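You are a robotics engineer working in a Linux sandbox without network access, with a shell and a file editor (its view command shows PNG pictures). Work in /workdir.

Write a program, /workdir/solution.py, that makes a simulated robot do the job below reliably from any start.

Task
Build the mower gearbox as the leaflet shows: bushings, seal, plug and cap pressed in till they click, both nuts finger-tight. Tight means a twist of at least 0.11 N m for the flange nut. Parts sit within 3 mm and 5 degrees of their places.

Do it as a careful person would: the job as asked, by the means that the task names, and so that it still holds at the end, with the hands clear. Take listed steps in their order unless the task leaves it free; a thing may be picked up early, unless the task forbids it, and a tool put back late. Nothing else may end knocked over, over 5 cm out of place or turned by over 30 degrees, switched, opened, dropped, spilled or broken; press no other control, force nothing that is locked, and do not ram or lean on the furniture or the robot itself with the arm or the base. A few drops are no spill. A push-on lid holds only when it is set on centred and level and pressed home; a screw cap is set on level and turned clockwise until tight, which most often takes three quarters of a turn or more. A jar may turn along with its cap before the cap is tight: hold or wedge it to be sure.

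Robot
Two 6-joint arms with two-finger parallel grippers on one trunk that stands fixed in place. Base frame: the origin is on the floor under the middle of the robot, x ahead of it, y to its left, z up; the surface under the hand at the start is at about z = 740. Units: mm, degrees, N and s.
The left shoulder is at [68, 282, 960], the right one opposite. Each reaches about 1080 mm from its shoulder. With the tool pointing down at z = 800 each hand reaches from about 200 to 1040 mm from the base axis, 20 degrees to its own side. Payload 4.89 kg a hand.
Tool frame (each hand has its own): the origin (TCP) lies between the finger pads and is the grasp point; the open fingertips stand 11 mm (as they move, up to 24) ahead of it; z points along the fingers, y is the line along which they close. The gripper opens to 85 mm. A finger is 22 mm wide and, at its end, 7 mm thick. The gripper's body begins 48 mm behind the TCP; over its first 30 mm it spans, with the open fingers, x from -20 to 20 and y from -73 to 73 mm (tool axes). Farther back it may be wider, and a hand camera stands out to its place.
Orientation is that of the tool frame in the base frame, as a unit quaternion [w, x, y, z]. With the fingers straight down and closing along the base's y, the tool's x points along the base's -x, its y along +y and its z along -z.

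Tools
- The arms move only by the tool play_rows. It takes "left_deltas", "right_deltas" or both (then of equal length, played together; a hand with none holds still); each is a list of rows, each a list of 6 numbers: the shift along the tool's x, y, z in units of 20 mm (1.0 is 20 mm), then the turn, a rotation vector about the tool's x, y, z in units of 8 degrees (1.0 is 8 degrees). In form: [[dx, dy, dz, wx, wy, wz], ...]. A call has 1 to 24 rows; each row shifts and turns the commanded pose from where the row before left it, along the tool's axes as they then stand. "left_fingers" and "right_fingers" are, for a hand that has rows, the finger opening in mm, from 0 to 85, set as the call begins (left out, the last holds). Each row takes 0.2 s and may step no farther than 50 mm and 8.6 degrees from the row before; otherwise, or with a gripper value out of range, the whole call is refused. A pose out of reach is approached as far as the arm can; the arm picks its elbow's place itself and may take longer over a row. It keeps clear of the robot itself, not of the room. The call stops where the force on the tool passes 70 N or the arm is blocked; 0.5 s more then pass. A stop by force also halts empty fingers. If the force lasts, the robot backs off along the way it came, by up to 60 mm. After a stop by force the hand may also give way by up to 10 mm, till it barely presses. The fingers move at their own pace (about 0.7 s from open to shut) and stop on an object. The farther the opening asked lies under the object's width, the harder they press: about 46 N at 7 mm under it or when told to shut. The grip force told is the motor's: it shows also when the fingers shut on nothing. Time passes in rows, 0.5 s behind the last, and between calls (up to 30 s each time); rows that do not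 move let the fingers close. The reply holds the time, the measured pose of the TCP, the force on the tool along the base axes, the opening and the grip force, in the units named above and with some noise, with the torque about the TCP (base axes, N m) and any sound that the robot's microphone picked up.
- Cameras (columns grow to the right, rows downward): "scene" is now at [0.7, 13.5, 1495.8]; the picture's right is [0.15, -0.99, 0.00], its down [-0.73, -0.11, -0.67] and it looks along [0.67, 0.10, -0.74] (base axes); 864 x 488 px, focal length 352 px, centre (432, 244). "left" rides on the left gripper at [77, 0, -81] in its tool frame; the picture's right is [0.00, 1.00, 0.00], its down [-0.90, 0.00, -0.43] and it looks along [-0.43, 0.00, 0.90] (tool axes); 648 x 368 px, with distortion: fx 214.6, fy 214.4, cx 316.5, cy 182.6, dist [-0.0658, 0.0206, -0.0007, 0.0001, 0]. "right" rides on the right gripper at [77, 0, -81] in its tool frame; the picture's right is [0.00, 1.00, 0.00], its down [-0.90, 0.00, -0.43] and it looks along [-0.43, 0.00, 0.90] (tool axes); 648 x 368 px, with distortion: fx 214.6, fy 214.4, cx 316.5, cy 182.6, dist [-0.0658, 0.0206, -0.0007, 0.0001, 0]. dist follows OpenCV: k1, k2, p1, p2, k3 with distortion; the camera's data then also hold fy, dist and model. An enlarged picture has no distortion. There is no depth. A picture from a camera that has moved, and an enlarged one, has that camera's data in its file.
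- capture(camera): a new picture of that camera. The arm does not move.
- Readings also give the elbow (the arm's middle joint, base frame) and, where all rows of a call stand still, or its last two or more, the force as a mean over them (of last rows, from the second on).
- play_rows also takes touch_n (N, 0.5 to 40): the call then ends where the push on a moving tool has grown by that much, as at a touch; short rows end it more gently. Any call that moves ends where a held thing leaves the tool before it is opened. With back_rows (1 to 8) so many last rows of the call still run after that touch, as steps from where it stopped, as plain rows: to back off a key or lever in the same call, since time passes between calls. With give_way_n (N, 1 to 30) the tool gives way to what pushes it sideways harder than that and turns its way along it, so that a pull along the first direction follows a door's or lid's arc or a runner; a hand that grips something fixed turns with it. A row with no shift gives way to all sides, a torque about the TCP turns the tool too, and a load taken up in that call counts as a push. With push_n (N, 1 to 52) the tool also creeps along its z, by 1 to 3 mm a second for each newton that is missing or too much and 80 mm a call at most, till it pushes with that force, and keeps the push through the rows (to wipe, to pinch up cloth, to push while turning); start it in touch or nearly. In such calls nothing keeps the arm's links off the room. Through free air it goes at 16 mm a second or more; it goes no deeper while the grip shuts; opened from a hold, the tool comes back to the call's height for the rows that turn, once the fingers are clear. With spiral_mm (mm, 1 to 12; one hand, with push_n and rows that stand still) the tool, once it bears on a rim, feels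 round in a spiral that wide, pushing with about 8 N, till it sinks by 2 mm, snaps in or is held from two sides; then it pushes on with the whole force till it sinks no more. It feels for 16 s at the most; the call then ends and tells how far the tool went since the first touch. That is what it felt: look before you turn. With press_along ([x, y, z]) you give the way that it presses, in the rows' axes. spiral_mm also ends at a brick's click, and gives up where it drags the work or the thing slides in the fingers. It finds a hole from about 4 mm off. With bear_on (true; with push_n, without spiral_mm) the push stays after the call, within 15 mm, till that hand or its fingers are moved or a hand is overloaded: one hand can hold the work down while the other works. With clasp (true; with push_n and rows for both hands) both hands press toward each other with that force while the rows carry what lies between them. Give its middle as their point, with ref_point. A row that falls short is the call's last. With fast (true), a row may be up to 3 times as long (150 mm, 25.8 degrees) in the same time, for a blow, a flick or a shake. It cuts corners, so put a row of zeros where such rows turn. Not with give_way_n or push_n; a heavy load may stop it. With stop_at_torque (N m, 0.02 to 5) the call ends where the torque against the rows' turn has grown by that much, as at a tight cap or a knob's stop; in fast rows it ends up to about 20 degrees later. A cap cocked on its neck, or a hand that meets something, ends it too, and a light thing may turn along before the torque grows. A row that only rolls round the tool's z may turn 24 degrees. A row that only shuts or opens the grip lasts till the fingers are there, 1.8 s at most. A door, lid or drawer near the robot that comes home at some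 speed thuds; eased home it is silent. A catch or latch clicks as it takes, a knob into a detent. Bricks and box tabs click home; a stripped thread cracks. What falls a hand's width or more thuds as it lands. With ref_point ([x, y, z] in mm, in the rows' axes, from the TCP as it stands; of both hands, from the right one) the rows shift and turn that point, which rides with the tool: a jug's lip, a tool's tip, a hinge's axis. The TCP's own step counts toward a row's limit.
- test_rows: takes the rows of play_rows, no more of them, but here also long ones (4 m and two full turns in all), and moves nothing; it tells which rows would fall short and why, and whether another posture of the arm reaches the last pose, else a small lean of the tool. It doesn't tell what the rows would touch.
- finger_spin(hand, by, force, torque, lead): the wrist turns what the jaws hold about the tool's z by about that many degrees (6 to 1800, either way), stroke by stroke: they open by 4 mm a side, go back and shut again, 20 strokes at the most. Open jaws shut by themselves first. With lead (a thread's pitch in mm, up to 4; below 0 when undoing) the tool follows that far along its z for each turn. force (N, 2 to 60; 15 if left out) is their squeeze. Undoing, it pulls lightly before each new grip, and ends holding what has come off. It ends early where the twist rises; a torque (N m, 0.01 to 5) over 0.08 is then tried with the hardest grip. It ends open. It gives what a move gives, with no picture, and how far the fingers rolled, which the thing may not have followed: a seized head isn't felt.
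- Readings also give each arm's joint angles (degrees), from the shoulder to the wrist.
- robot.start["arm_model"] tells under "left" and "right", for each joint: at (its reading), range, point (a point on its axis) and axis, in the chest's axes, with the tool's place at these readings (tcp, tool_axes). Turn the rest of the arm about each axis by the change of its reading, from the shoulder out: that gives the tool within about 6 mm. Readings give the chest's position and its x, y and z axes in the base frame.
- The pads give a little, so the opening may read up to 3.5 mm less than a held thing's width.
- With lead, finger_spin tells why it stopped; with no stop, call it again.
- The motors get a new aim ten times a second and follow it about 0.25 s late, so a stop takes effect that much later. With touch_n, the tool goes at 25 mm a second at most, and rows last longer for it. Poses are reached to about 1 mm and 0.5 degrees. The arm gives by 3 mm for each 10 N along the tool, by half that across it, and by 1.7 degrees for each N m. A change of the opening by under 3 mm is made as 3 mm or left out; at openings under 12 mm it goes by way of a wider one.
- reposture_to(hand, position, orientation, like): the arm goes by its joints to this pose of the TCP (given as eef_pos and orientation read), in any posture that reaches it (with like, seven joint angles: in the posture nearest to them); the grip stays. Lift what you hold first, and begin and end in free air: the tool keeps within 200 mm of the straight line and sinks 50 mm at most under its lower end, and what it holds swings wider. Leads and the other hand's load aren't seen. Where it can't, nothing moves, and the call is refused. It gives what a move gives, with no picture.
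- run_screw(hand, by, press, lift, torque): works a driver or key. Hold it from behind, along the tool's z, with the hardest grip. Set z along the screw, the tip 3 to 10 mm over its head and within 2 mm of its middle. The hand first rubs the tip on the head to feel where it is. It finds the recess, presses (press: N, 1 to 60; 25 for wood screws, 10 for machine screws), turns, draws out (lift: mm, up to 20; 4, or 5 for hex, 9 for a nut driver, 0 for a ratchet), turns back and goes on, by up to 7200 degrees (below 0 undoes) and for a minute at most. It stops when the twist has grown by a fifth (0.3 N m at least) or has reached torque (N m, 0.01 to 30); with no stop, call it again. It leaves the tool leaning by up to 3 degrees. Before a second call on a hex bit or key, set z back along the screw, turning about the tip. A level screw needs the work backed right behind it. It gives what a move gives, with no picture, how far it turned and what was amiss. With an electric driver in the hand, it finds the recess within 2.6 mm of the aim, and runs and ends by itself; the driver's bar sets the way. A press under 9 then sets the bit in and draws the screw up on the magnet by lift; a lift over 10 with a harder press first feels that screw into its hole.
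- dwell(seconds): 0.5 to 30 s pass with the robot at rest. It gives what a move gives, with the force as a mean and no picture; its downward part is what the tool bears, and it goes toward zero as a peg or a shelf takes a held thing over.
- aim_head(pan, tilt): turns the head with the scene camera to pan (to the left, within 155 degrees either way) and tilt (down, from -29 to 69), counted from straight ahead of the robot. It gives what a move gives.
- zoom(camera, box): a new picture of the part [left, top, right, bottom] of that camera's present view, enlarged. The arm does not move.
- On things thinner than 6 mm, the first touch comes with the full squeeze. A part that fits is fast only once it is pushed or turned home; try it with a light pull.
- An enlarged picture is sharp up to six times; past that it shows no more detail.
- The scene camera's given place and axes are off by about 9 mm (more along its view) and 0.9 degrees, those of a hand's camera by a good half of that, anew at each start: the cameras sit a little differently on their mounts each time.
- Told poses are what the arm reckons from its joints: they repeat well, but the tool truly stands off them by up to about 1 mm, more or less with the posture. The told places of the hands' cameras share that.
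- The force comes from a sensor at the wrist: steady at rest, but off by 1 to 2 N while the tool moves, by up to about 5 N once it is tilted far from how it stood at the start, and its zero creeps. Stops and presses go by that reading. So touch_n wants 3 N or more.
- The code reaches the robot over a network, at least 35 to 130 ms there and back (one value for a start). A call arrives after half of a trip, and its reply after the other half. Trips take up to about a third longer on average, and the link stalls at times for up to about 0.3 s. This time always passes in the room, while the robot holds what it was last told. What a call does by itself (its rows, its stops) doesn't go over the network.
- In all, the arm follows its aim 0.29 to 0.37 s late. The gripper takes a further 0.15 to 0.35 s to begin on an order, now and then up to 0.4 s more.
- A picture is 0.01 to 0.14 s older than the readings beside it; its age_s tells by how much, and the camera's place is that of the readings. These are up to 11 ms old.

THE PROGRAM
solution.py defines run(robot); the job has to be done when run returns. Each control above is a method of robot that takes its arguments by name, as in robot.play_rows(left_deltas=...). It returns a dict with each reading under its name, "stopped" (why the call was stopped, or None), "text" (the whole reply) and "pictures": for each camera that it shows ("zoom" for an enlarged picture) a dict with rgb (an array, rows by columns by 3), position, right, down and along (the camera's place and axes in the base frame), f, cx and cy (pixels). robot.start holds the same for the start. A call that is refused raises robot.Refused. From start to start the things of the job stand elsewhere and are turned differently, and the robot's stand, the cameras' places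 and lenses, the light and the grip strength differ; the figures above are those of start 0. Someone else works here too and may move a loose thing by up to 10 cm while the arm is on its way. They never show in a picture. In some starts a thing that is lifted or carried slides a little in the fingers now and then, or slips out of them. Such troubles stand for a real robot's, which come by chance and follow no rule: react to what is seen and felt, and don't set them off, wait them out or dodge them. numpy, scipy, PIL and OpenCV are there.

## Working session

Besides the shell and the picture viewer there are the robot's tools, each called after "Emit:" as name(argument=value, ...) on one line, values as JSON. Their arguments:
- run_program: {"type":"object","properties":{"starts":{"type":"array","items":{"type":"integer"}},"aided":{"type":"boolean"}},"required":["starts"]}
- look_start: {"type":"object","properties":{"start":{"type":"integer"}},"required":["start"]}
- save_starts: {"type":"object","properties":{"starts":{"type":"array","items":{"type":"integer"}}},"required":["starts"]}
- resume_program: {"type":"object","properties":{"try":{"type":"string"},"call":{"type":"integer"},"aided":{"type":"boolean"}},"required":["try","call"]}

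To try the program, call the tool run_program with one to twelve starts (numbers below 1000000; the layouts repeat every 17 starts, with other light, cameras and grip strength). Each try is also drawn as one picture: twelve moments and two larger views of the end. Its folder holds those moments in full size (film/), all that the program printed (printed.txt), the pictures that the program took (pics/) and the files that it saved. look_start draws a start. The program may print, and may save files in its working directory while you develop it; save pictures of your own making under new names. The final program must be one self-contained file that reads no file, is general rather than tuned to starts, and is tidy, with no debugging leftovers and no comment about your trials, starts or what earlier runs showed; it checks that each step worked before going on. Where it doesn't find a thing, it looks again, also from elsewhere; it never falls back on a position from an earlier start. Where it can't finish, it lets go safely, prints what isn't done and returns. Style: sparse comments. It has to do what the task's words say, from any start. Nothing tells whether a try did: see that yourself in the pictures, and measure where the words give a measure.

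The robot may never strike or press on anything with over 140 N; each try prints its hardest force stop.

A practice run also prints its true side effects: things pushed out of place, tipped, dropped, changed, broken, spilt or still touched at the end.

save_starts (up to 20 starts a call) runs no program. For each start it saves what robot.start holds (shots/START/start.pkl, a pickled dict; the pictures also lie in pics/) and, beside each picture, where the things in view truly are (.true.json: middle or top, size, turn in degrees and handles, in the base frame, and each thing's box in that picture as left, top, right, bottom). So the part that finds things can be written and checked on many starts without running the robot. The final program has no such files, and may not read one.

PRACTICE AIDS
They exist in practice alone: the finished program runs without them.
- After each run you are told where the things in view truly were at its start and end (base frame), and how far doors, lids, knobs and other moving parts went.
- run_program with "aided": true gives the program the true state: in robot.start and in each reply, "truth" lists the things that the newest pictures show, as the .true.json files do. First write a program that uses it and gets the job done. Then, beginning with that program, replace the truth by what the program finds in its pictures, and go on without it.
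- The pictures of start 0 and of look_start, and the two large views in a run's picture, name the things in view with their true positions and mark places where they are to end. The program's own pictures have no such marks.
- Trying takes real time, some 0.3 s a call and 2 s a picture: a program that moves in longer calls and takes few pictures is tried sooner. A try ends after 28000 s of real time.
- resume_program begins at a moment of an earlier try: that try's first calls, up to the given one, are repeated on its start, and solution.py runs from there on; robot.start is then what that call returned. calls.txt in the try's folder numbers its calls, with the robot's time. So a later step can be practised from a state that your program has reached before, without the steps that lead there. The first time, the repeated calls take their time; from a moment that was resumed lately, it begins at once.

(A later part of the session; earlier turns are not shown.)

View /workdir/runs/001_start0/pics/001_zoom.png

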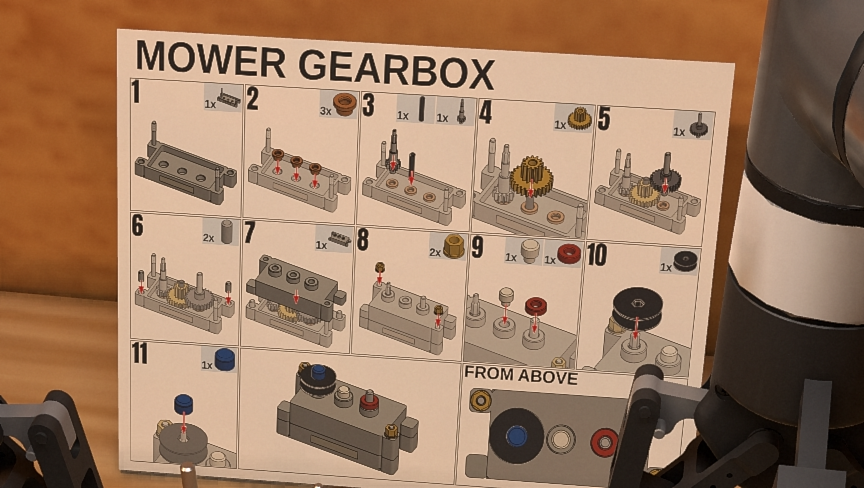

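View /workdir/runs/001_start0/pics/002_zoom.png

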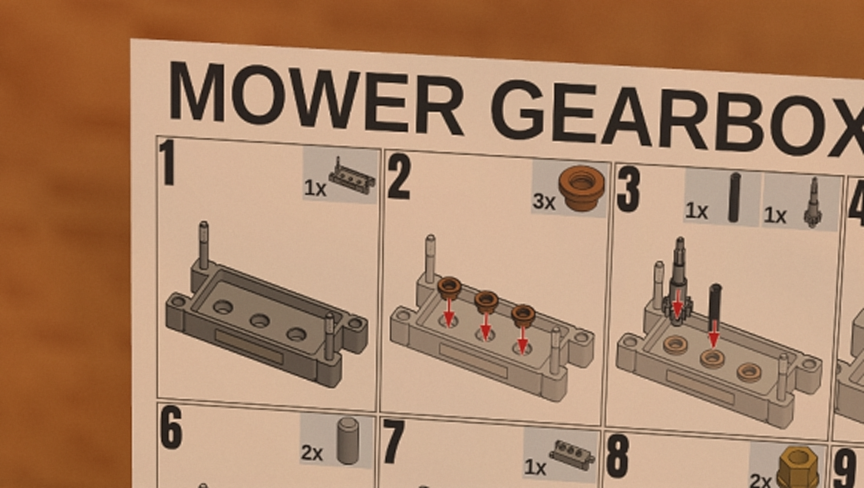

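View /workdir/runs/001_start0/pics/003_zoom.png

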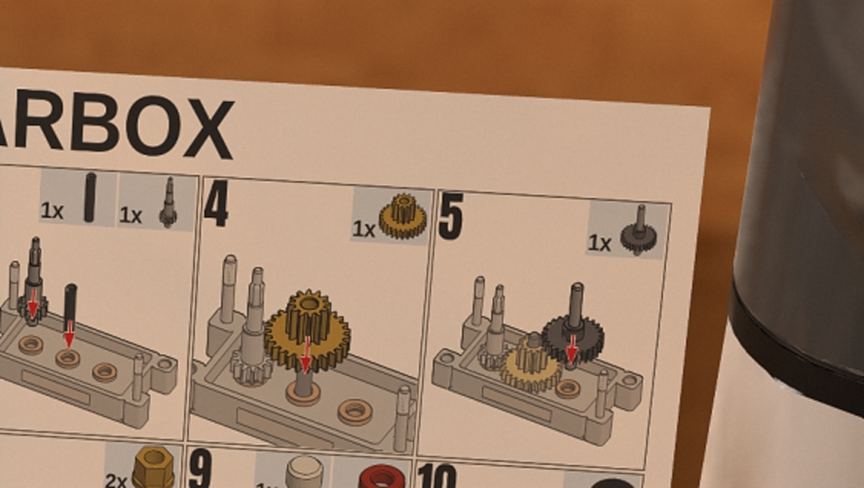

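View /workdir/runs/001_start0/pics/005_zoom.png

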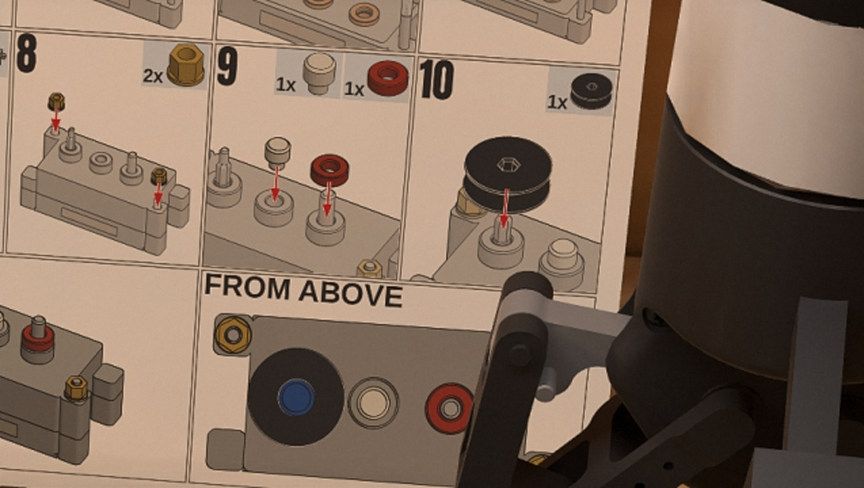

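View /workdir/runs/001_start0/pics/006_zoom.png

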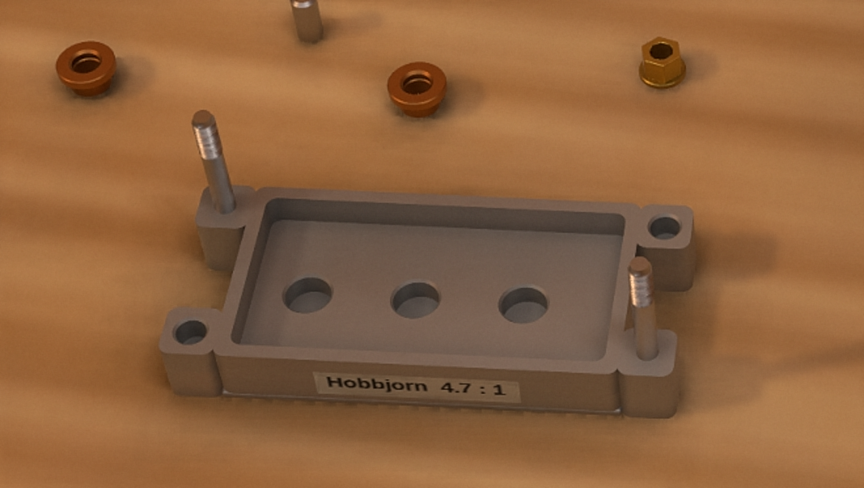

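View /workdir/runs/001_start0/pics/008_zoom.png

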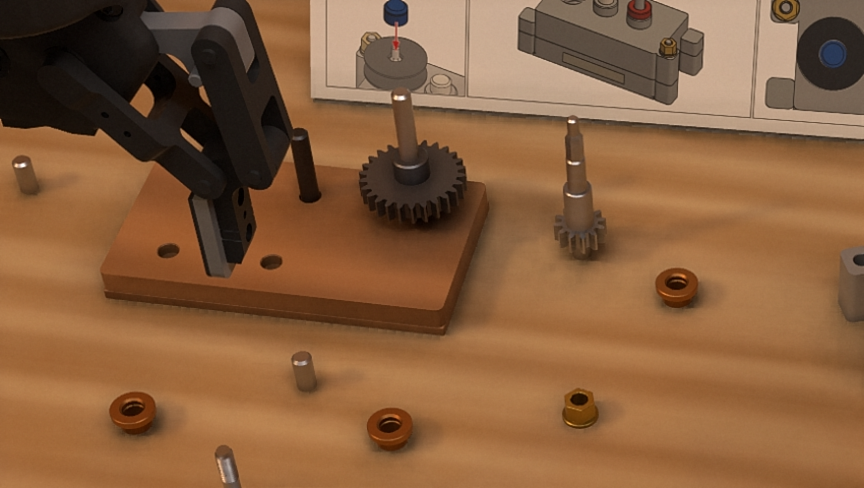

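```bash
cd /workdir; cat > /tmp/a.py <<'EOF'
import pickle, json, numpy as np, cv2
for s in range(17):
    d=pickle.load(open(f'shots/{s}/start.pkl','rb'))
    th={}
    for c in ['scene','left','right']:
        for t in json.load(open(f'shots/{s}/pics/000_{c}.true.json'))['things']:
            th[(t['name'],tuple(t['centre']))]=t
    print('==',s,d['left_eef_pos'],d['right_eef_pos'],d['head pan, tilt'],d['chest position'], d['pictures']['scene']['f'])
    for k in sorted(th):
        t=th[k]; print('   ',t['name'],t['centre'],t['size'],t['yaw'],t['tilt'],t['foot_top_z'])
EOF
python3 /tmp/a.py | head -120
python3 - <<'EOF'
import cv2, numpy as np
ims=[cv2.imread(f'/workdir/shots/{s}/pics/000_scene.png') for s in range(17)]
ims=[i[60:380] for i in ims]
for k in range(3):
    sub=ims[k*6:k*6+6]
    while len(sub)<6: sub.append(np.zeros_like(ims[0]))
    cv2.imwrite(f'/tmp/m{k}.png',np.vstack([np.hstack(sub[i:i+2]) for i in (0,2,4)]))
EOF
```

```text
== 0 [517.5, 313.4, 1013.0] [558.1, -49.9, 1023.7] [8.9, 47.7] [0.1, -0.0, 960.0] 351.6
    bronze bushing [667.0, 409.0, 746.0] [22.0, 22.0, 12.0] -155.0 0 [740.0, 752.0]
    bronze bushing [676.0, 283.0, 746.0] [22.0, 22.0, 12.0] 116.0 0 [740.0, 752.0]
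    bronze bushing [796.0, 163.0, 746.0] [22.0, 22.0, 12.0] -30.0 0 [740.0, 752.0]
    cluster gear [756.0, -200.0, 756.0] [55.0, 55.0, 32.0] 165.0 0 [740.0, 772.0]
    dowel pin [705.0, 334.0, 750.0] [10.0, 10.0, 21.0] -40.0 0 [740.0, 761.0]
    dowel pin [826.0, 525.0, 750.0] [10.0, 10.0, 21.0] 39.0 0 [740.0, 761.0]
    drive pulley [659.0, 539.0, 747.0] [48.0, 48.0, 15.0] -35.0 0 [740.0, 755.0]
    flange nut [576.0, -153.0, 746.0] [18.0, 18.0, 12.0] 65.0 0 [740.0, 752.0]
    flange nut [706.0, 196.0, 746.0] [18.0, 18.0, 12.0] -11.0 0 [740.0, 752.0]
    gear case [576.0, 249.0, 775.0] [175.0, 76.0, 71.0] -85.0 0 [740.0, 811.0]
    gear cover [811.0, -14.0, 762.0] [175.0, 76.0, 45.0] 115.0 0 [740.0, 785.0]
    idler shaft [825.0, 365.0, 773.0] [10.0, 10.0, 55.0] -90.0 0 [746.0, 801.0]
    input shaft [821.0, 218.0, 786.0] [27.0, 27.0, 91.0] -161.0 0 [740.0, 831.0]
    oil seal [636.0, -36.0, 744.0] [24.0, 24.0, 8.0] -114.0 0 [740.0, 748.0]
    output gear [825.0, 307.0, 790.0] [55.0, 55.0, 88.0] -90.0 0 [746.0, 834.0]
    vent plug [502.0, -55.0, 749.0] [16.0, 16.0, 18.0] 111.0 0 [740.0, 758.0]
== 1 [543.1, 415.8, 995.3] [550.6, -105.9, 1078.3] [10.9, 45.3] [0.1, 0.1, 960.0] 291.0
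    bronze bushing [731.0, 74.0, 746.0] [22.0, 22.0, 12.0] -107.0 0 [740.0, 752.0]
    bronze bushing [796.0, 508.0, 746.0] [22.0, 22.0, 12.0] -159.0 0 [740.0, 752.0]
    bronze bushing [826.0, 116.0, 746.0] [22.0, 22.0, 12.0] 75.0 0 [740.0, 752.0]
    cluster gear [612.0, -50.0, 756.0] [55.0, 55.0, 32.0] 87.0 0 [740.0, 772.0]
    dowel pin [676.0, 434.0, 750.0] [10.0, 10.0, 21.0] -66.0 0 [740.0, 761.0]
    dowel pin [873.0, 521.0, 750.0] [10.0, 10.0, 21.0] 109.0 0 [740.0, 761.0]
    drive pulley [707.0, 342.0, 747.0] [48.0, 48.0, 15.0] -56.0 0 [740.0, 755.0]
    flange nut [686.0, -255.0, 746.0] [18.0, 18.0, 12.0] -176.0 0 [740.0, 752.0]
    flange nut [779.0, 28.0, 746.0] [18.0, 18.0, 12.0] -4.0 0 [740.0, 752.0]
    gear case [770.0, 197.0, 775.0] [175.0, 76.0, 71.0] -8.0 0 [740.0, 811.0]
    gear cover [831.0, -147.0, 762.0] [175.0, 76.0, 45.0] -128.0 0 [740.0, 785.0]
    idler shaft [875.0, 365.0, 773.0] [10.0, 10.0, 55.0] -90.0 0 [746.0, 801.0]
    input shaft [940.0, 239.0, 786.0] [27.0, 27.0, 91.0] 115.0 0 [740.0, 831.0]
    oil seal [937.0, 66.0, 744.0] [24.0, 24.0, 8.0] 156.0 0 [740.0, 748.0]
    output gear [918.0, 146.0, 784.0] [55.0, 55.0, 88.0] 172.0 0 [740.0, 828.0]
    vent plug [721.0, 116.0, 749.0] [16.0, 16.0, 18.0] 81.0 0 [740.0, 758.0]
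== 2 [578.7, 243.0, 1061.4] [554.2, -255.6, 1026.9] [-1.8, 39.5] [0.0, -0.0, 959.8] 384.8
    bronze bushing [522.0, 54.0, 746.0] [22.0, 22.0, 12.0] 39.0 0 [740.0, 752.0]
    bronze bushing [937.0, 218.0, 746.0] [22.0, 22.0, 12.0] -78.0 0 [740.0, 752.0]
    bronze bushing [985.0, 271.0, 746.0] [22.0, 22.0, 12.0] -138.0 0 [740.0, 752.0]
    cluster gear [670.0, -135.0, 756.0] [55.0, 55.0, 32.0] 32.0 0 [740.0, 772.0]
    dowel pin [722.0, 213.0, 750.0] [10.0, 10.0, 21.0] 7.0 0 [740.0, 761.0]
    dowel pin [773.0, 138.0, 750.0] [10.0, 10.0, 21.0] -45.0 0 [740.0, 761.0]
    drive pulley [792.0, 363.0, 747.0] [48.0, 48.0, 15.0] 113.0 0 [740.0, 755.0]
    flange nut [550.0, -288.0, 746.0] [18.0, 18.0, 12.0] -126.0 0 [740.0, 752.0]
    flange nut [684.0, -274.0, 746.0] [18.0, 18.0, 12.0] 21.0 0 [740.0, 752.0]
    gear case [855.0, -20.0, 775.0] [175.0, 76.0, 71.0] -97.0 0 [740.0, 811.0]
    gear cover [823.0, -266.0, 762.0] [175.0, 76.0, 45.0] 90.0 0 [740.0, 785.0]
    idler shaft [875.0, 215.0, 773.0] [10.0, 10.0, 55.0] -90.0 0 [746.0, 801.0]
    input shaft [550.0, 166.0, 786.0] [27.0, 27.0, 91.0] -18.0 0 [740.0, 831.0]
    oil seal [604.0, -209.0, 744.0] [24.0, 24.0, 8.0] -17.0 0 [740.0, 748.0]
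    output gear [680.0, 117.0, 784.0] [55.0, 55.0, 88.0] 129.0 0 [740.0, 828.0]
    vent plug [666.0, -1.0, 749.0] [16.0, 16.0, 18.0] -105.0 0 [740.0, 758.0]
== 3 [499.1, 256.0, 1089.8] [628.8, -135.1, 1050.1] [8.7, 46.9] [0.2, 0.0, 960.0] 324.9
    bronze bushing [654.0, 448.0, 746.0] [22.0, 22.0, 12.0] 37.0 0 [740.0, 752.0]
    bronze bushing [728.0, 179.0, 746.0] [22.0, 22.0, 12.0] -73.0 0 [740.0, 752.0]
    bronze bushing [734.0, 435.0, 746.0] [22.0, 22.0, 12.0] -145.0 0 [740.0, 752.0]
    cluster gear [738.0, -52.0, 756.0] [55.0, 55.0, 32.0] -171.0 0 [740.0, 772.0]
    dowel pin [865.0, 242.0, 750.0] [10.0, 10.0, 21.0] -105.0 0 [740.0, 761.0]
    dowel pin [925.0, 87.0, 750.0] [10.0, 10.0, 21.0] -58.0 0 [740.0, 761.0]
    drive pulley [734.0, 296.0, 747.0] [48.0, 48.0, 15.0] 45.0 0 [740.0, 755.0]
    flange nut [671.0, -131.0, 746.0] [18.0, 18.0, 12.0] -66.0 0 [740.0, 752.0]
    flange nut [877.0, 102.0, 746.0] [18.0, 18.0, 12.0] 69.0 0 [740.0, 752.0]
    gear case [608.0, 101.0, 775.0] [175.0, 76.0, 71.0] -3.0 0 [740.0, 811.0]
    gear cover [840.0, -126.0, 762.0] [175.0, 76.0, 45.0] 81.0 0 [740.0, 785.0]
    idler shaft [875.0, 365.0, 773.0] [10.0, 10.0, 55.0] -90.0 0 [746.0, 801.0]
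    input shaft [907.0, 491.0, 786.0] [27.0, 27.0, 91.0] -28.0 0 [740.0, 831.0]
    oil seal [859.0, 179.0, 744.0] [24.0, 24.0, 8.0] -130.0 0 [740.0, 748.0]
    output gear [798.0, 82.0, 784.0] [55.0, 55.0, 88.0] 149.0 0 [740.0, 828.0]
    vent plug [742.0, -215.0, 749.0] [16.0, 16.0, 18.0] -38.0 0 [740.0, 758.0]
== 4 [702.4, 291.1, 1019.9] [686.7, -390.9, 1027.1] [-2.2, 47.2] [0.1, 0.1, 960.1] 337.0
    bronze bushing [542.0, -88.0, 746.0] [22.0, 22.0, 12.0] -150.0 0 [740.0, 752.0]
    bronze bushing [618.0, 210.0, 746.0] [22.0, 22.0, 12.0] 87.0 0 [740.0, 752.0]
    bronze bushing [648.0, 118.0, 746.0] [22.0, 22.0, 12.0] 153.0 0 [740.0, 752.0]
    cluster gear [545.0, 53.0, 756.0] [55.0, 55.0, 32.0] 60.0 0 [740.0, 772.0]
    dowel pin [792.0, -42.0, 750.0] [10.0, 10.0, 21.0] -143.0 0 [740.0, 761.0]
    dowel pin [877.0, 22.0, 750.0] [10.0, 10.0, 21.0] -85.0 0 [740.0, 761.0]
    drive pulley [793.0, 12.0, 747.0] [48.0, 48.0, 15.0] -172.0 0 [740.0, 755.0]
    flange nut [465.0, -27.0, 746.0] [18.0, 18.0, 12.0] -2.0 0 [740.0, 752.0]
    flange nut [766.0, -365.0, 746.0] [18.0, 18.0, 12.0] -119.0 0 [740.0, 752.0]
    gear case [688.0, -42.0, 775.0] [175.0, 76.0, 71.0] -95.0 0 [740.0, 811.0]
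    gear cover [670.0, -354.0, 762.0] [175.0, 76.0, 45.0] -102.0 0 [740.0, 785.0]
    idler shaft [825.0, 215.0, 773.0] [10.0, 10.0, 55.0] -90.0 0 [746.0, 801.0]
    input shaft [783.0, 91.0, 786.0] [27.0, 27.0, 91.0] 67.0 0 [740.0, 831.0]
    oil seal [776.0, -81.0, 744.0] [24.0, 24.0, 8.0] 21.0 0 [740.0, 748.0]
    output gear [889.0, 314.0, 784.0] [55.0, 55.0, 88.0] -117.0 0 [740.0, 828.0]
    vent plug [633.0, -165.0, 749.0] [16.0, 16.0, 18.0] -179.0 0 [740.0, 758.0]
== 5 [542.3, 285.6, 1095.2] [666.6, -272.2, 1071.2] [10.8, 51.1] [0.0, 0.2, 960.0] 307.6
    bronze bushing [544.0, 387.0, 746.0] [22.0, 22.0, 12.0] -39.0 0 [740.0, 752.0]
    bronze bushing [780.0, 18.0, 746.0] [22.0, 22.0, 12.0] -168.0 0 [740.0, 752.0]
    bronze bushing [876.0, 96.0, 746.0] [22.0, 22.0, 12.0] 54.0 0 [740.0, 752.0]
    cluster gear [616.0, -88.0, 756.0] [55.0, 55.0, 32.0] -162.0 0 [740.0, 772.0]
    dowel pin [674.0, 168.0, 750.0] [10.0, 10.0, 21.0] -67.0 0 [740.0, 761.0]
    dowel pin [817.0, 394.0, 750.0] [10.0, 10.0, 21.0] 171.0 0 [740.0, 761.0]
    drive pulley [573.0, 177.0, 747.0] [48.0, 48.0, 15.0] 168.0 0 [740.0, 755.0]
    flange nut [615.0, 82.0, 746.0] [18.0, 18.0, 12.0] 50.0 0 [740.0, 752.0]
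    flange nut [790.0, -163.0, 746.0] [18.0, 18.0, 12.0] 18.0 0 [740.0, 752.0]
    gear case [695.0, 50.0, 775.0] [175.0, 76.0, 71.0] -90.0 0 [740.0, 811.0]
    gear cover [503.0, 14.0, 762.0] [175.0, 76.0, 45.0] -79.0 0 [740.0, 785.0]
    idler shaft [825.0, 265.0, 773.0] [10.0, 10.0, 55.0] -90.0 0 [746.0, 801.0]
    input shaft [657.0, 339.0, 786.0] [27.0, 27.0, 91.0] -38.0 0 [740.0, 831.0]
    oil seal [760.0, -315.0, 744.0] [24.0, 24.0, 8.0] 148.0 0 [740.0, 748.0]
    output gear [781.0, 129.0, 784.0] [55.0, 55.0, 88.0] 178.0 0 [740.0, 828.0]
    vent plug [463.0, -219.0, 749.0] [16.0, 16.0, 18.0] -122.0 0 [740.0, 758.0]
== 6 [483.5, 441.5, 1014.4] [559.4, -28.7, 1082.4] [10.6, 51.1] [0.1, 0.1, 959.9] 335.0
    bronze bushing [552.0, 484.0, 746.0] [22.0, 22.0, 12.0] -125.0 0 [740.0, 752.0]
    bronze bushing [638.0, -35.0, 746.0] [22.0, 22.0, 12.0] 142.0 0 [740.0, 752.0]
    bronze bushing [682.0, 121.0, 746.0] [22.0, 22.0, 12.0] -14.0 0 [740.0, 752.0]
    cluster gear [761.0, -154.0, 756.0] [55.0, 55.0, 32.0] 12.0 0 [740.0, 772.0]
    dowel pin [582.0, 250.0, 750.0] [10.0, 10.0, 21.0] -167.0 0 [740.0, 761.0]
    dowel pin [591.0, 485.0, 750.0] [10.0, 10.0, 21.0] 9.0 0 [740.0, 761.0]
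    drive pulley [467.0, 341.0, 747.0] [48.0, 48.0, 15.0] -43.0 0 [740.0, 755.0]
    flange nut [567.0, -1.0, 746.0] [18.0, 18.0, 12.0] -144.0 0 [740.0, 752.0]
    flange nut [626.0, 19.0, 746.0] [18.0, 18.0, 12.0] -15.0 0 [740.0, 752.0]
    gear case [425.0, 143.0, 775.0] [175.0, 76.0, 71.0] 116.0 0 [740.0, 811.0]
    gear cover [479.0, -206.0, 762.0] [175.0, 76.0, 45.0] 54.0 0 [740.0, 785.0]
    idler shaft [725.0, 315.0, 773.0] [10.0, 10.0, 55.0] -90.0 0 [746.0, 801.0]
    input shaft [787.0, 340.0, 786.0] [27.0, 27.0, 91.0] -35.0 0 [740.0, 831.0]
    oil seal [637.0, 137.0, 744.0] [24.0, 24.0, 8.0] 88.0 0 [740.0, 748.0]
    output gear [595.0, 113.0, 784.0] [55.0, 55.0, 88.0] -121.0 0 [740.0, 828.0]
    vent plug [685.0, 162.0, 749.0] [16.0, 16.0, 18.0] -4.0 0 [740.0, 758.0]
== 7 [604.2, 412.6, 1093.9] [538.6, -154.8, 1016.7] [24.1, 47.3] [0.1, 0.0, 959.9] 298.5
```

View /tmp/m0.png

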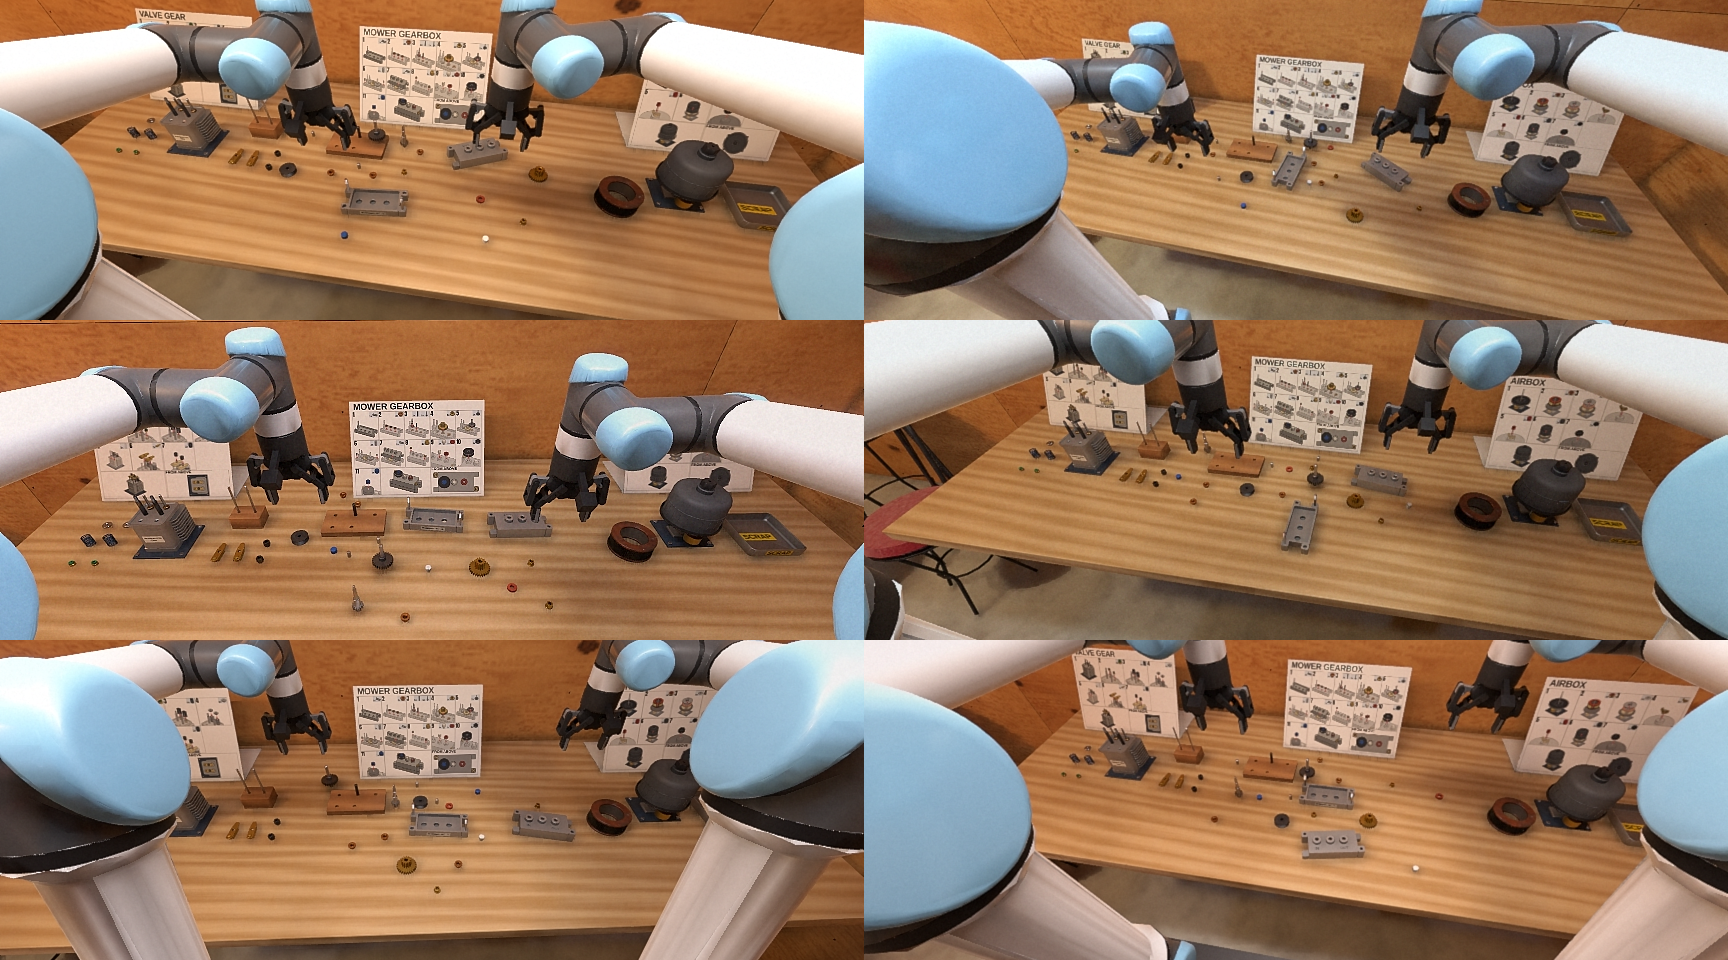

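View /tmp/m1.png

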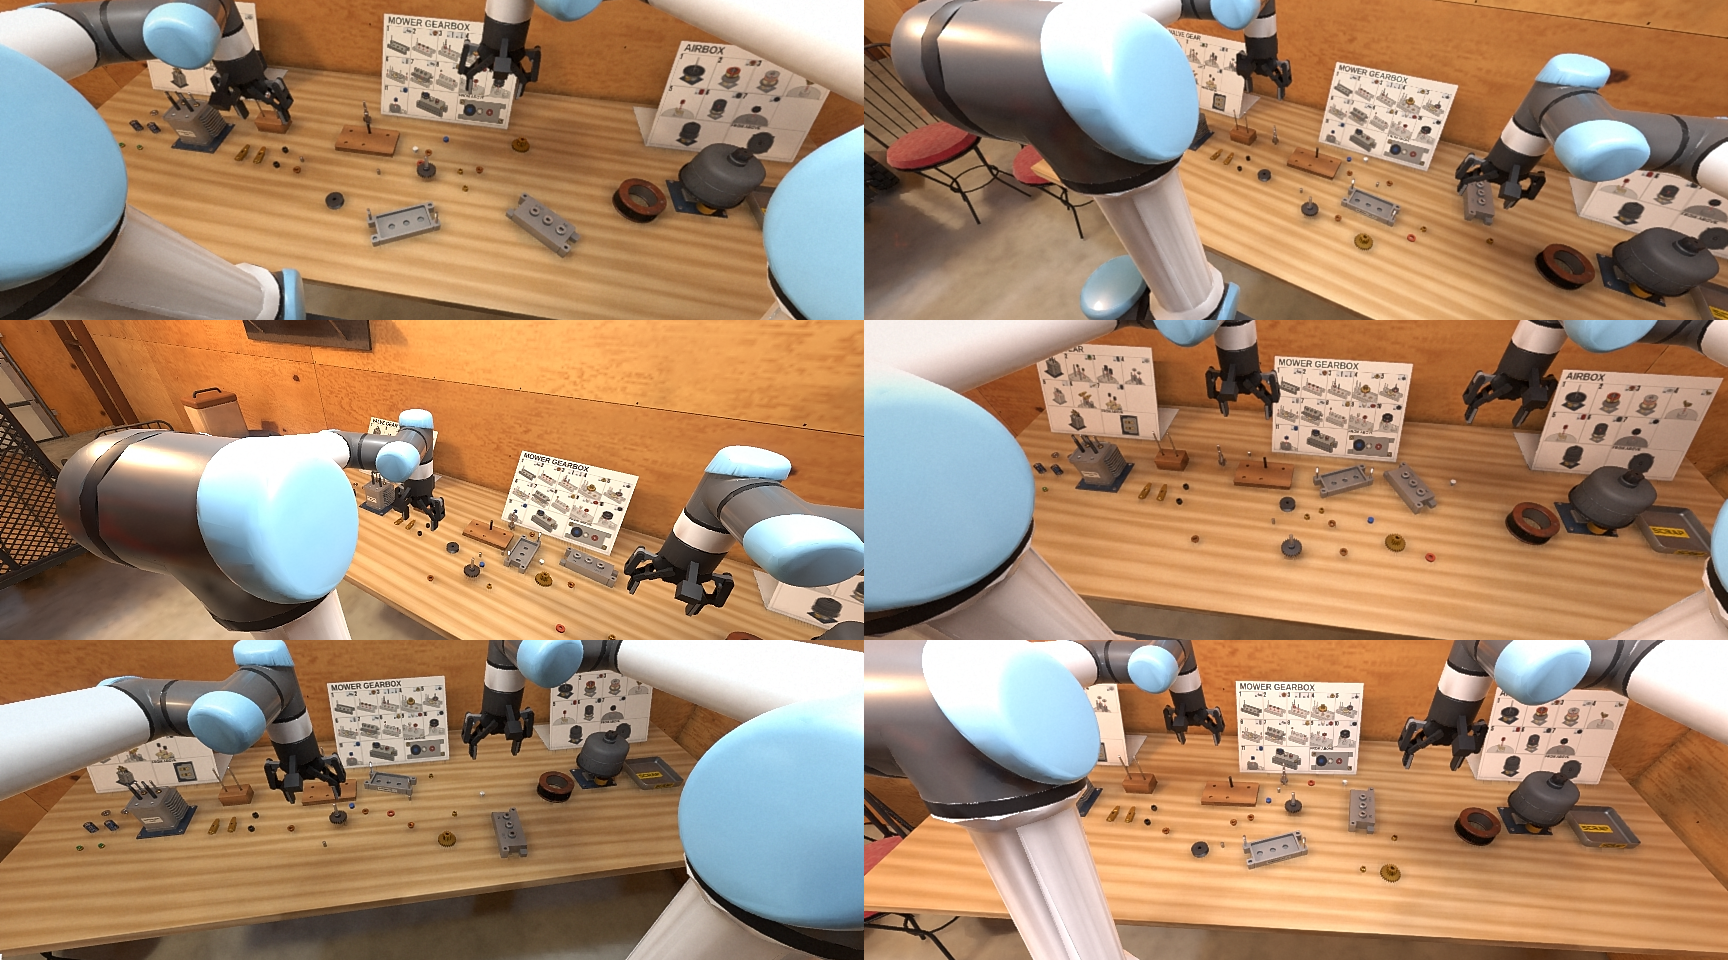

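View /tmp/m2.png

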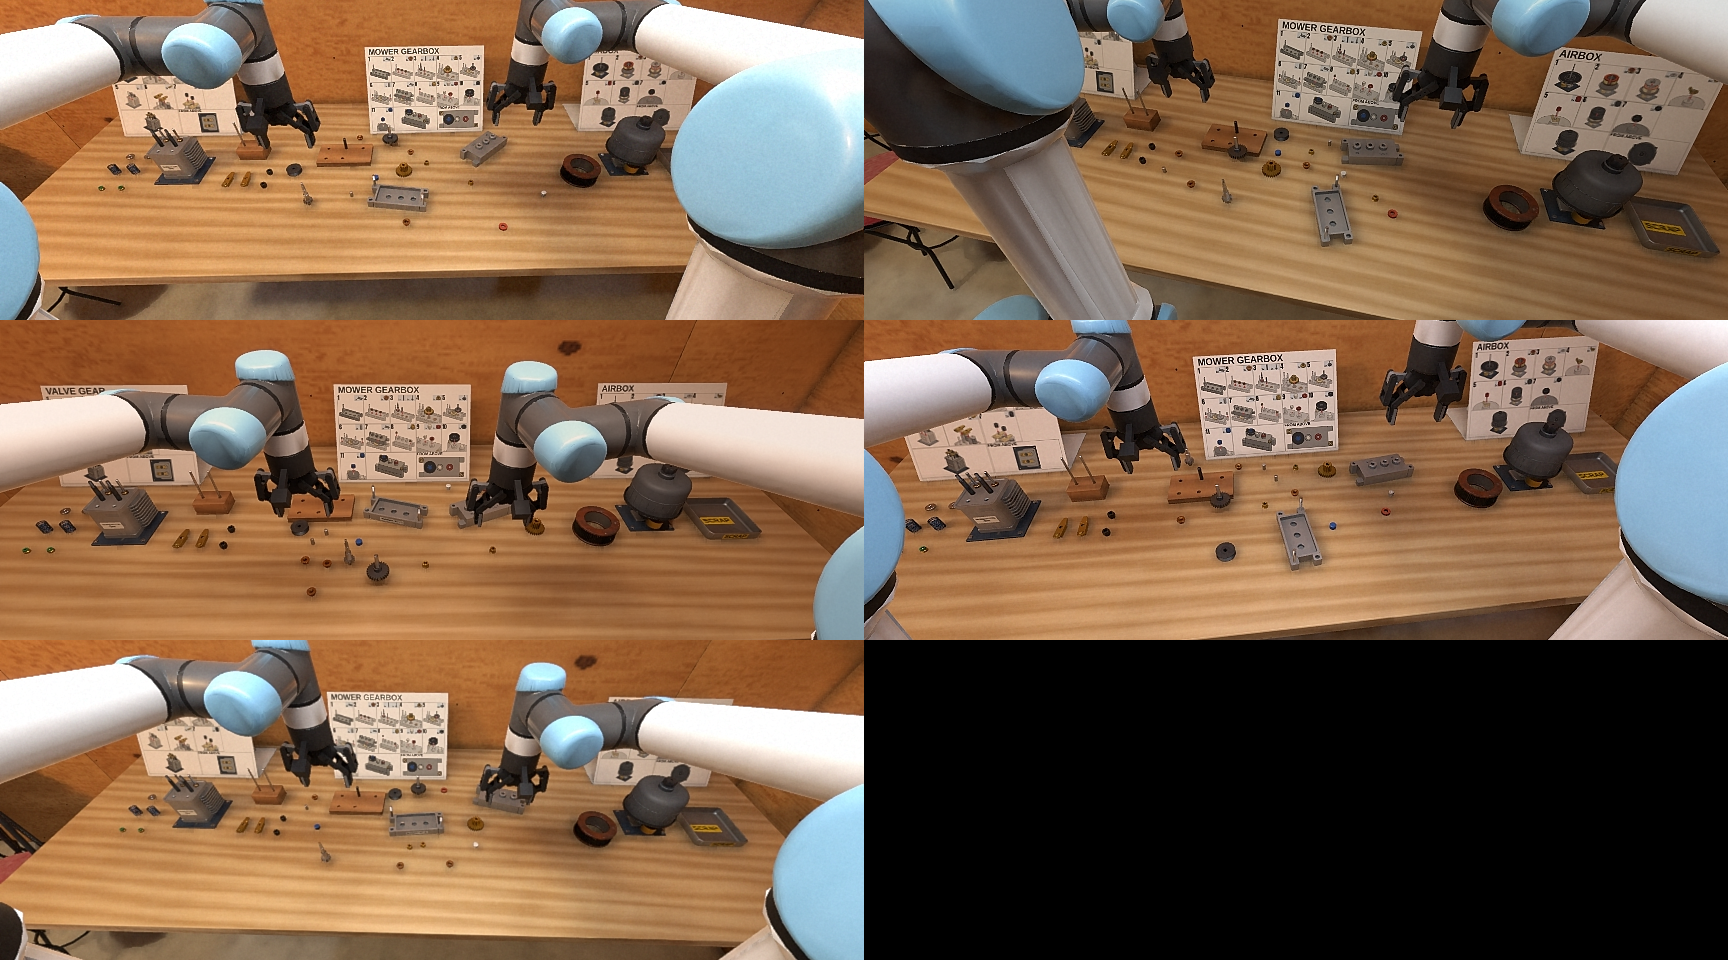

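```bash
cd /workdir; cat > /tmp/a.py <<'EOF'
import pickle, json, numpy as np, cv2
from collections import defaultdict
R=defaultdict(list)
for s in range(17):
    d=pickle.load(open(f'shots/{s}/start.pkl','rb'))
    th={}
    for c in ['scene','left','right']:
        for t in json.load(open(f'shots/{s}/pics/000_{c}.true.json'))['things']:
            th[(t['name'],tuple(t['centre']))]=t
    g=lambda n:[(t['centre'][:2],t['yaw']) for k,t in th.items() if k[0]==n]
    P=np.array([t['centre'][:2] for t in th.values() if t['size'][0]<100])
    D=np.linalg.norm(P[:,None]-P[None],axis=2)+np.eye(len(P))*999
    print(s,len(th),'case',g('gear case'),'cover',g('gear cover'),'idler',g('idler shaft'),'mind %.0f'%D.min(), 'z',sorted(set(t['foot_top_z'][0] for t in th.values())), d['left_eef_pos'][2], d['left_joint angles'][-1], {c:round(d['pictures'][c]['f'],1) for c in d['pictures']})
    for t in th.values(): R[t['name']].append(t['centre'])
for k,v in R.items(): print(k,np.min(v,0),np.max(v,0))
print(d['pictures']['left'].keys(), {k:v for k,v in d['pictures']['left'].items() if k!='rgb'})
EOF
python3 /tmp/a.py; cat runs/001_start0/calls.txt; pip list 2>/dev/null | head -50; which gcc g++
```

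```text
0 16 case [([576.0, 249.0], -85.0)] cover [([811.0, -14.0], 115.0)] idler [([825.0, 365.0], -90.0)] mind 58 z [740.0, 746.0] 1013.0 -3.5 {'scene': 351.6, 'right': 214.6, 'left': 214.6}
1 16 case [([770.0, 197.0], -8.0)] cover [([831.0, -147.0], -128.0)] idler [([875.0, 365.0], -90.0)] mind 43 z [740.0, 746.0] 995.3 -15.5 {'scene': 291.0, 'right': 214.6, 'left': 214.6}
2 16 case [([855.0, -20.0], -97.0)] cover [([823.0, -266.0], 90.0)] idler [([875.0, 215.0], -90.0)] mind 62 z [740.0, 746.0] 1061.4 4.5 {'scene': 384.8, 'right': 214.6, 'left': 214.6}
3 16 case [([608.0, 101.0], -3.0)] cover [([840.0, -126.0], 81.0)] idler [([875.0, 365.0], -90.0)] mind 50 z [740.0, 746.0] 1089.8 3.8 {'scene': 324.9, 'right': 214.6, 'left': 214.6}
4 16 case [([688.0, -42.0], -95.0)] cover [([670.0, -354.0], -102.0)] idler [([825.0, 215.0], -90.0)] mind 42 z [740.0, 746.0] 1019.9 -0.5 {'scene': 337.0, 'right': 214.6, 'left': 214.6}
5 16 case [([695.0, 50.0], -90.0)] cover [([503.0, 14.0], -79.0)] idler [([825.0, 265.0], -90.0)] mind 101 z [740.0, 746.0] 1095.2 0.0 {'scene': 307.6, 'right': 214.6, 'left': 214.6}
6 16 case [([425.0, 143.0], 116.0)] cover [([479.0, -206.0], 54.0)] idler [([725.0, 315.0], -90.0)] mind 39 z [740.0, 746.0] 1014.4 -21.3 {'scene': 335.0, 'right': 214.6, 'left': 214.6}
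7 16 case [([637.0, 73.0], -95.0)] cover [([806.0, -241.0], -174.0)] idler [([775.0, 315.0], -90.0)] mind 45 z [740.0, 746.0] 1093.9 -13.5 {'scene': 298.5, 'right': 214.6, 'left': 214.6}
8 16 case [([865.0, 212.0], -3.0)] cover [([917.0, -4.0], -96.0)] idler [([925.0, 365.0], -90.0)] mind 44 z [740.0, 746.0] 1021.3 -18.6 {'scene': 298.8, 'right': 214.6, 'left': 214.6}
9 16 case [([700.0, -37.0], 116.0)] cover [([693.0, -240.0], 30.0)] idler [([725.0, 215.0], -90.0)] mind 49 z [740.0, 746.0] 1084.9 9.5 {'scene': 323.6, 'right': 214.6, 'left': 214.6}
10 16 case [([914.0, 2.0], -111.0)] cover [([619.0, -342.0], 174.0)] idler [([925.0, 215.0], -90.0)] mind 84 z [740.0, 746.0] 1044.9 14.9 {'scene': 327.7, 'right': 214.6, 'left': 214.6}
11 16 case [([527.0, 94.0], -69.0)] cover [([698.0, -168.0], -5.0)] idler [([775.0, 265.0], -90.0)] mind 45 z [740.0, 746.0] 991.6 -1.5 {'scene': 315.6, 'right': 214.6, 'left': 214.6}
12 16 case [([694.0, 74.0], 82.0)] cover [([922.0, -216.0], 134.0)] idler [([925.0, 265.0], -90.0)] mind 78 z [740.0, 746.0] 1066.3 0.8 {'scene': 335.7, 'right': 214.6, 'left': 214.6}
13 16 case [([534.0, 37.0], -162.0)] cover [([777.0, -48.0], -80.0)] idler [([775.0, 365.0], -90.0)] mind 61 z [740.0, 746.0] 990.4 -13.0 {'scene': 352.7, 'right': 214.6, 'left': 214.6}
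14 16 case [([825.0, 48.0], -107.0)] cover [([825.0, -202.0], -69.0)] idler [([875.0, 265.0], -90.0)] mind 46 z [740.0, 746.0] 999.7 8.6 {'scene': 379.2, 'right': 214.6, 'left': 214.6}
15 16 case [([584.0, -87.0], -173.0)] cover [([807.0, -365.0], 98.0)] idler [([825.0, 165.0], -90.0)] mind 67 z [740.0, 746.0] 996.9 7.9 {'scene': 373.1, 'right': 214.6, 'left': 214.6}
16 16 case [([656.0, 57.0], -84.0)] cover [([776.0, -227.0], 74.0)] idler [([775.0, 265.0], -90.0)] mind 42 z [740.0, 746.0] 1054.3 6.4 {'scene': 302.7, 'right': 214.6, 'left': 214.6}
gear case [425. -87. 775.] [914. 249. 775.]
input shaft [511.  90. 786.] [1060.  498.  786.]
idler shaft [725. 165. 773.] [925. 365. 773.]
cluster gear [ 470. -346.  756.] [831. 225. 756.]
output gear [429.  50. 784.] [962. 332. 790.]
dowel pin [520. -58. 750.] [980. 525. 750.]
gear cover [ 479. -365.  762.] [922.  14. 762.]
drive pulley [467.  12. 747.] [962. 539. 747.]
bronze bushing [436. -98. 746.] [998. 509. 746.]
flange nut [ 465. -365.  746.] [939. 256. 746.]
oil seal [ 458. -336.  744.] [937. 179. 744.]
vent plug [ 463. -377.  749.] [937. 162. 749.]
push cap [ 614. -183.  746.] [738. 317. 746.]
dict_keys(['position', 'right', 'down', 'along', 'f', 'cx', 'cy', 'fy', 'dist', 'model', 'age_s', 'rgb']) {'position': array([ 430.3,  234.5, 1136. ]), 'right': array([7.e-04, 1.e+00, 4.e-04]), 'down': array([ 9.021e-01, -8.000e-04,  4.314e-01]), 'along': array([ 4.314e-01,  1.000e-04, -9.021e-01]), 'f': 214.6, 'cx': 316.5, 'cy': 182.6, 'fy': 214.4, 'dist': array([-0.0658,  0.0206, -0.0007,  0.0001,  0.    ]), 'model': 'radial', 'age_s': 0.027}
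1 0.1 s zoom
2 0.1 s zoom
3 0.2 s zoom
4 0.3 s zoom
5 0.4 s zoom
6 0.4 s zoom
7 0.5 s zoom
8 0.6 s zoomwhich: no gcc in (/usr/local/sbin:/usr/local/bin:/usr/sbin:/usr/bin:/sbin:/bin)
which: no g++ in (/usr/local/sbin:/usr/local/bin:/usr/sbin:/usr/bin:/sbin:/bin)
```

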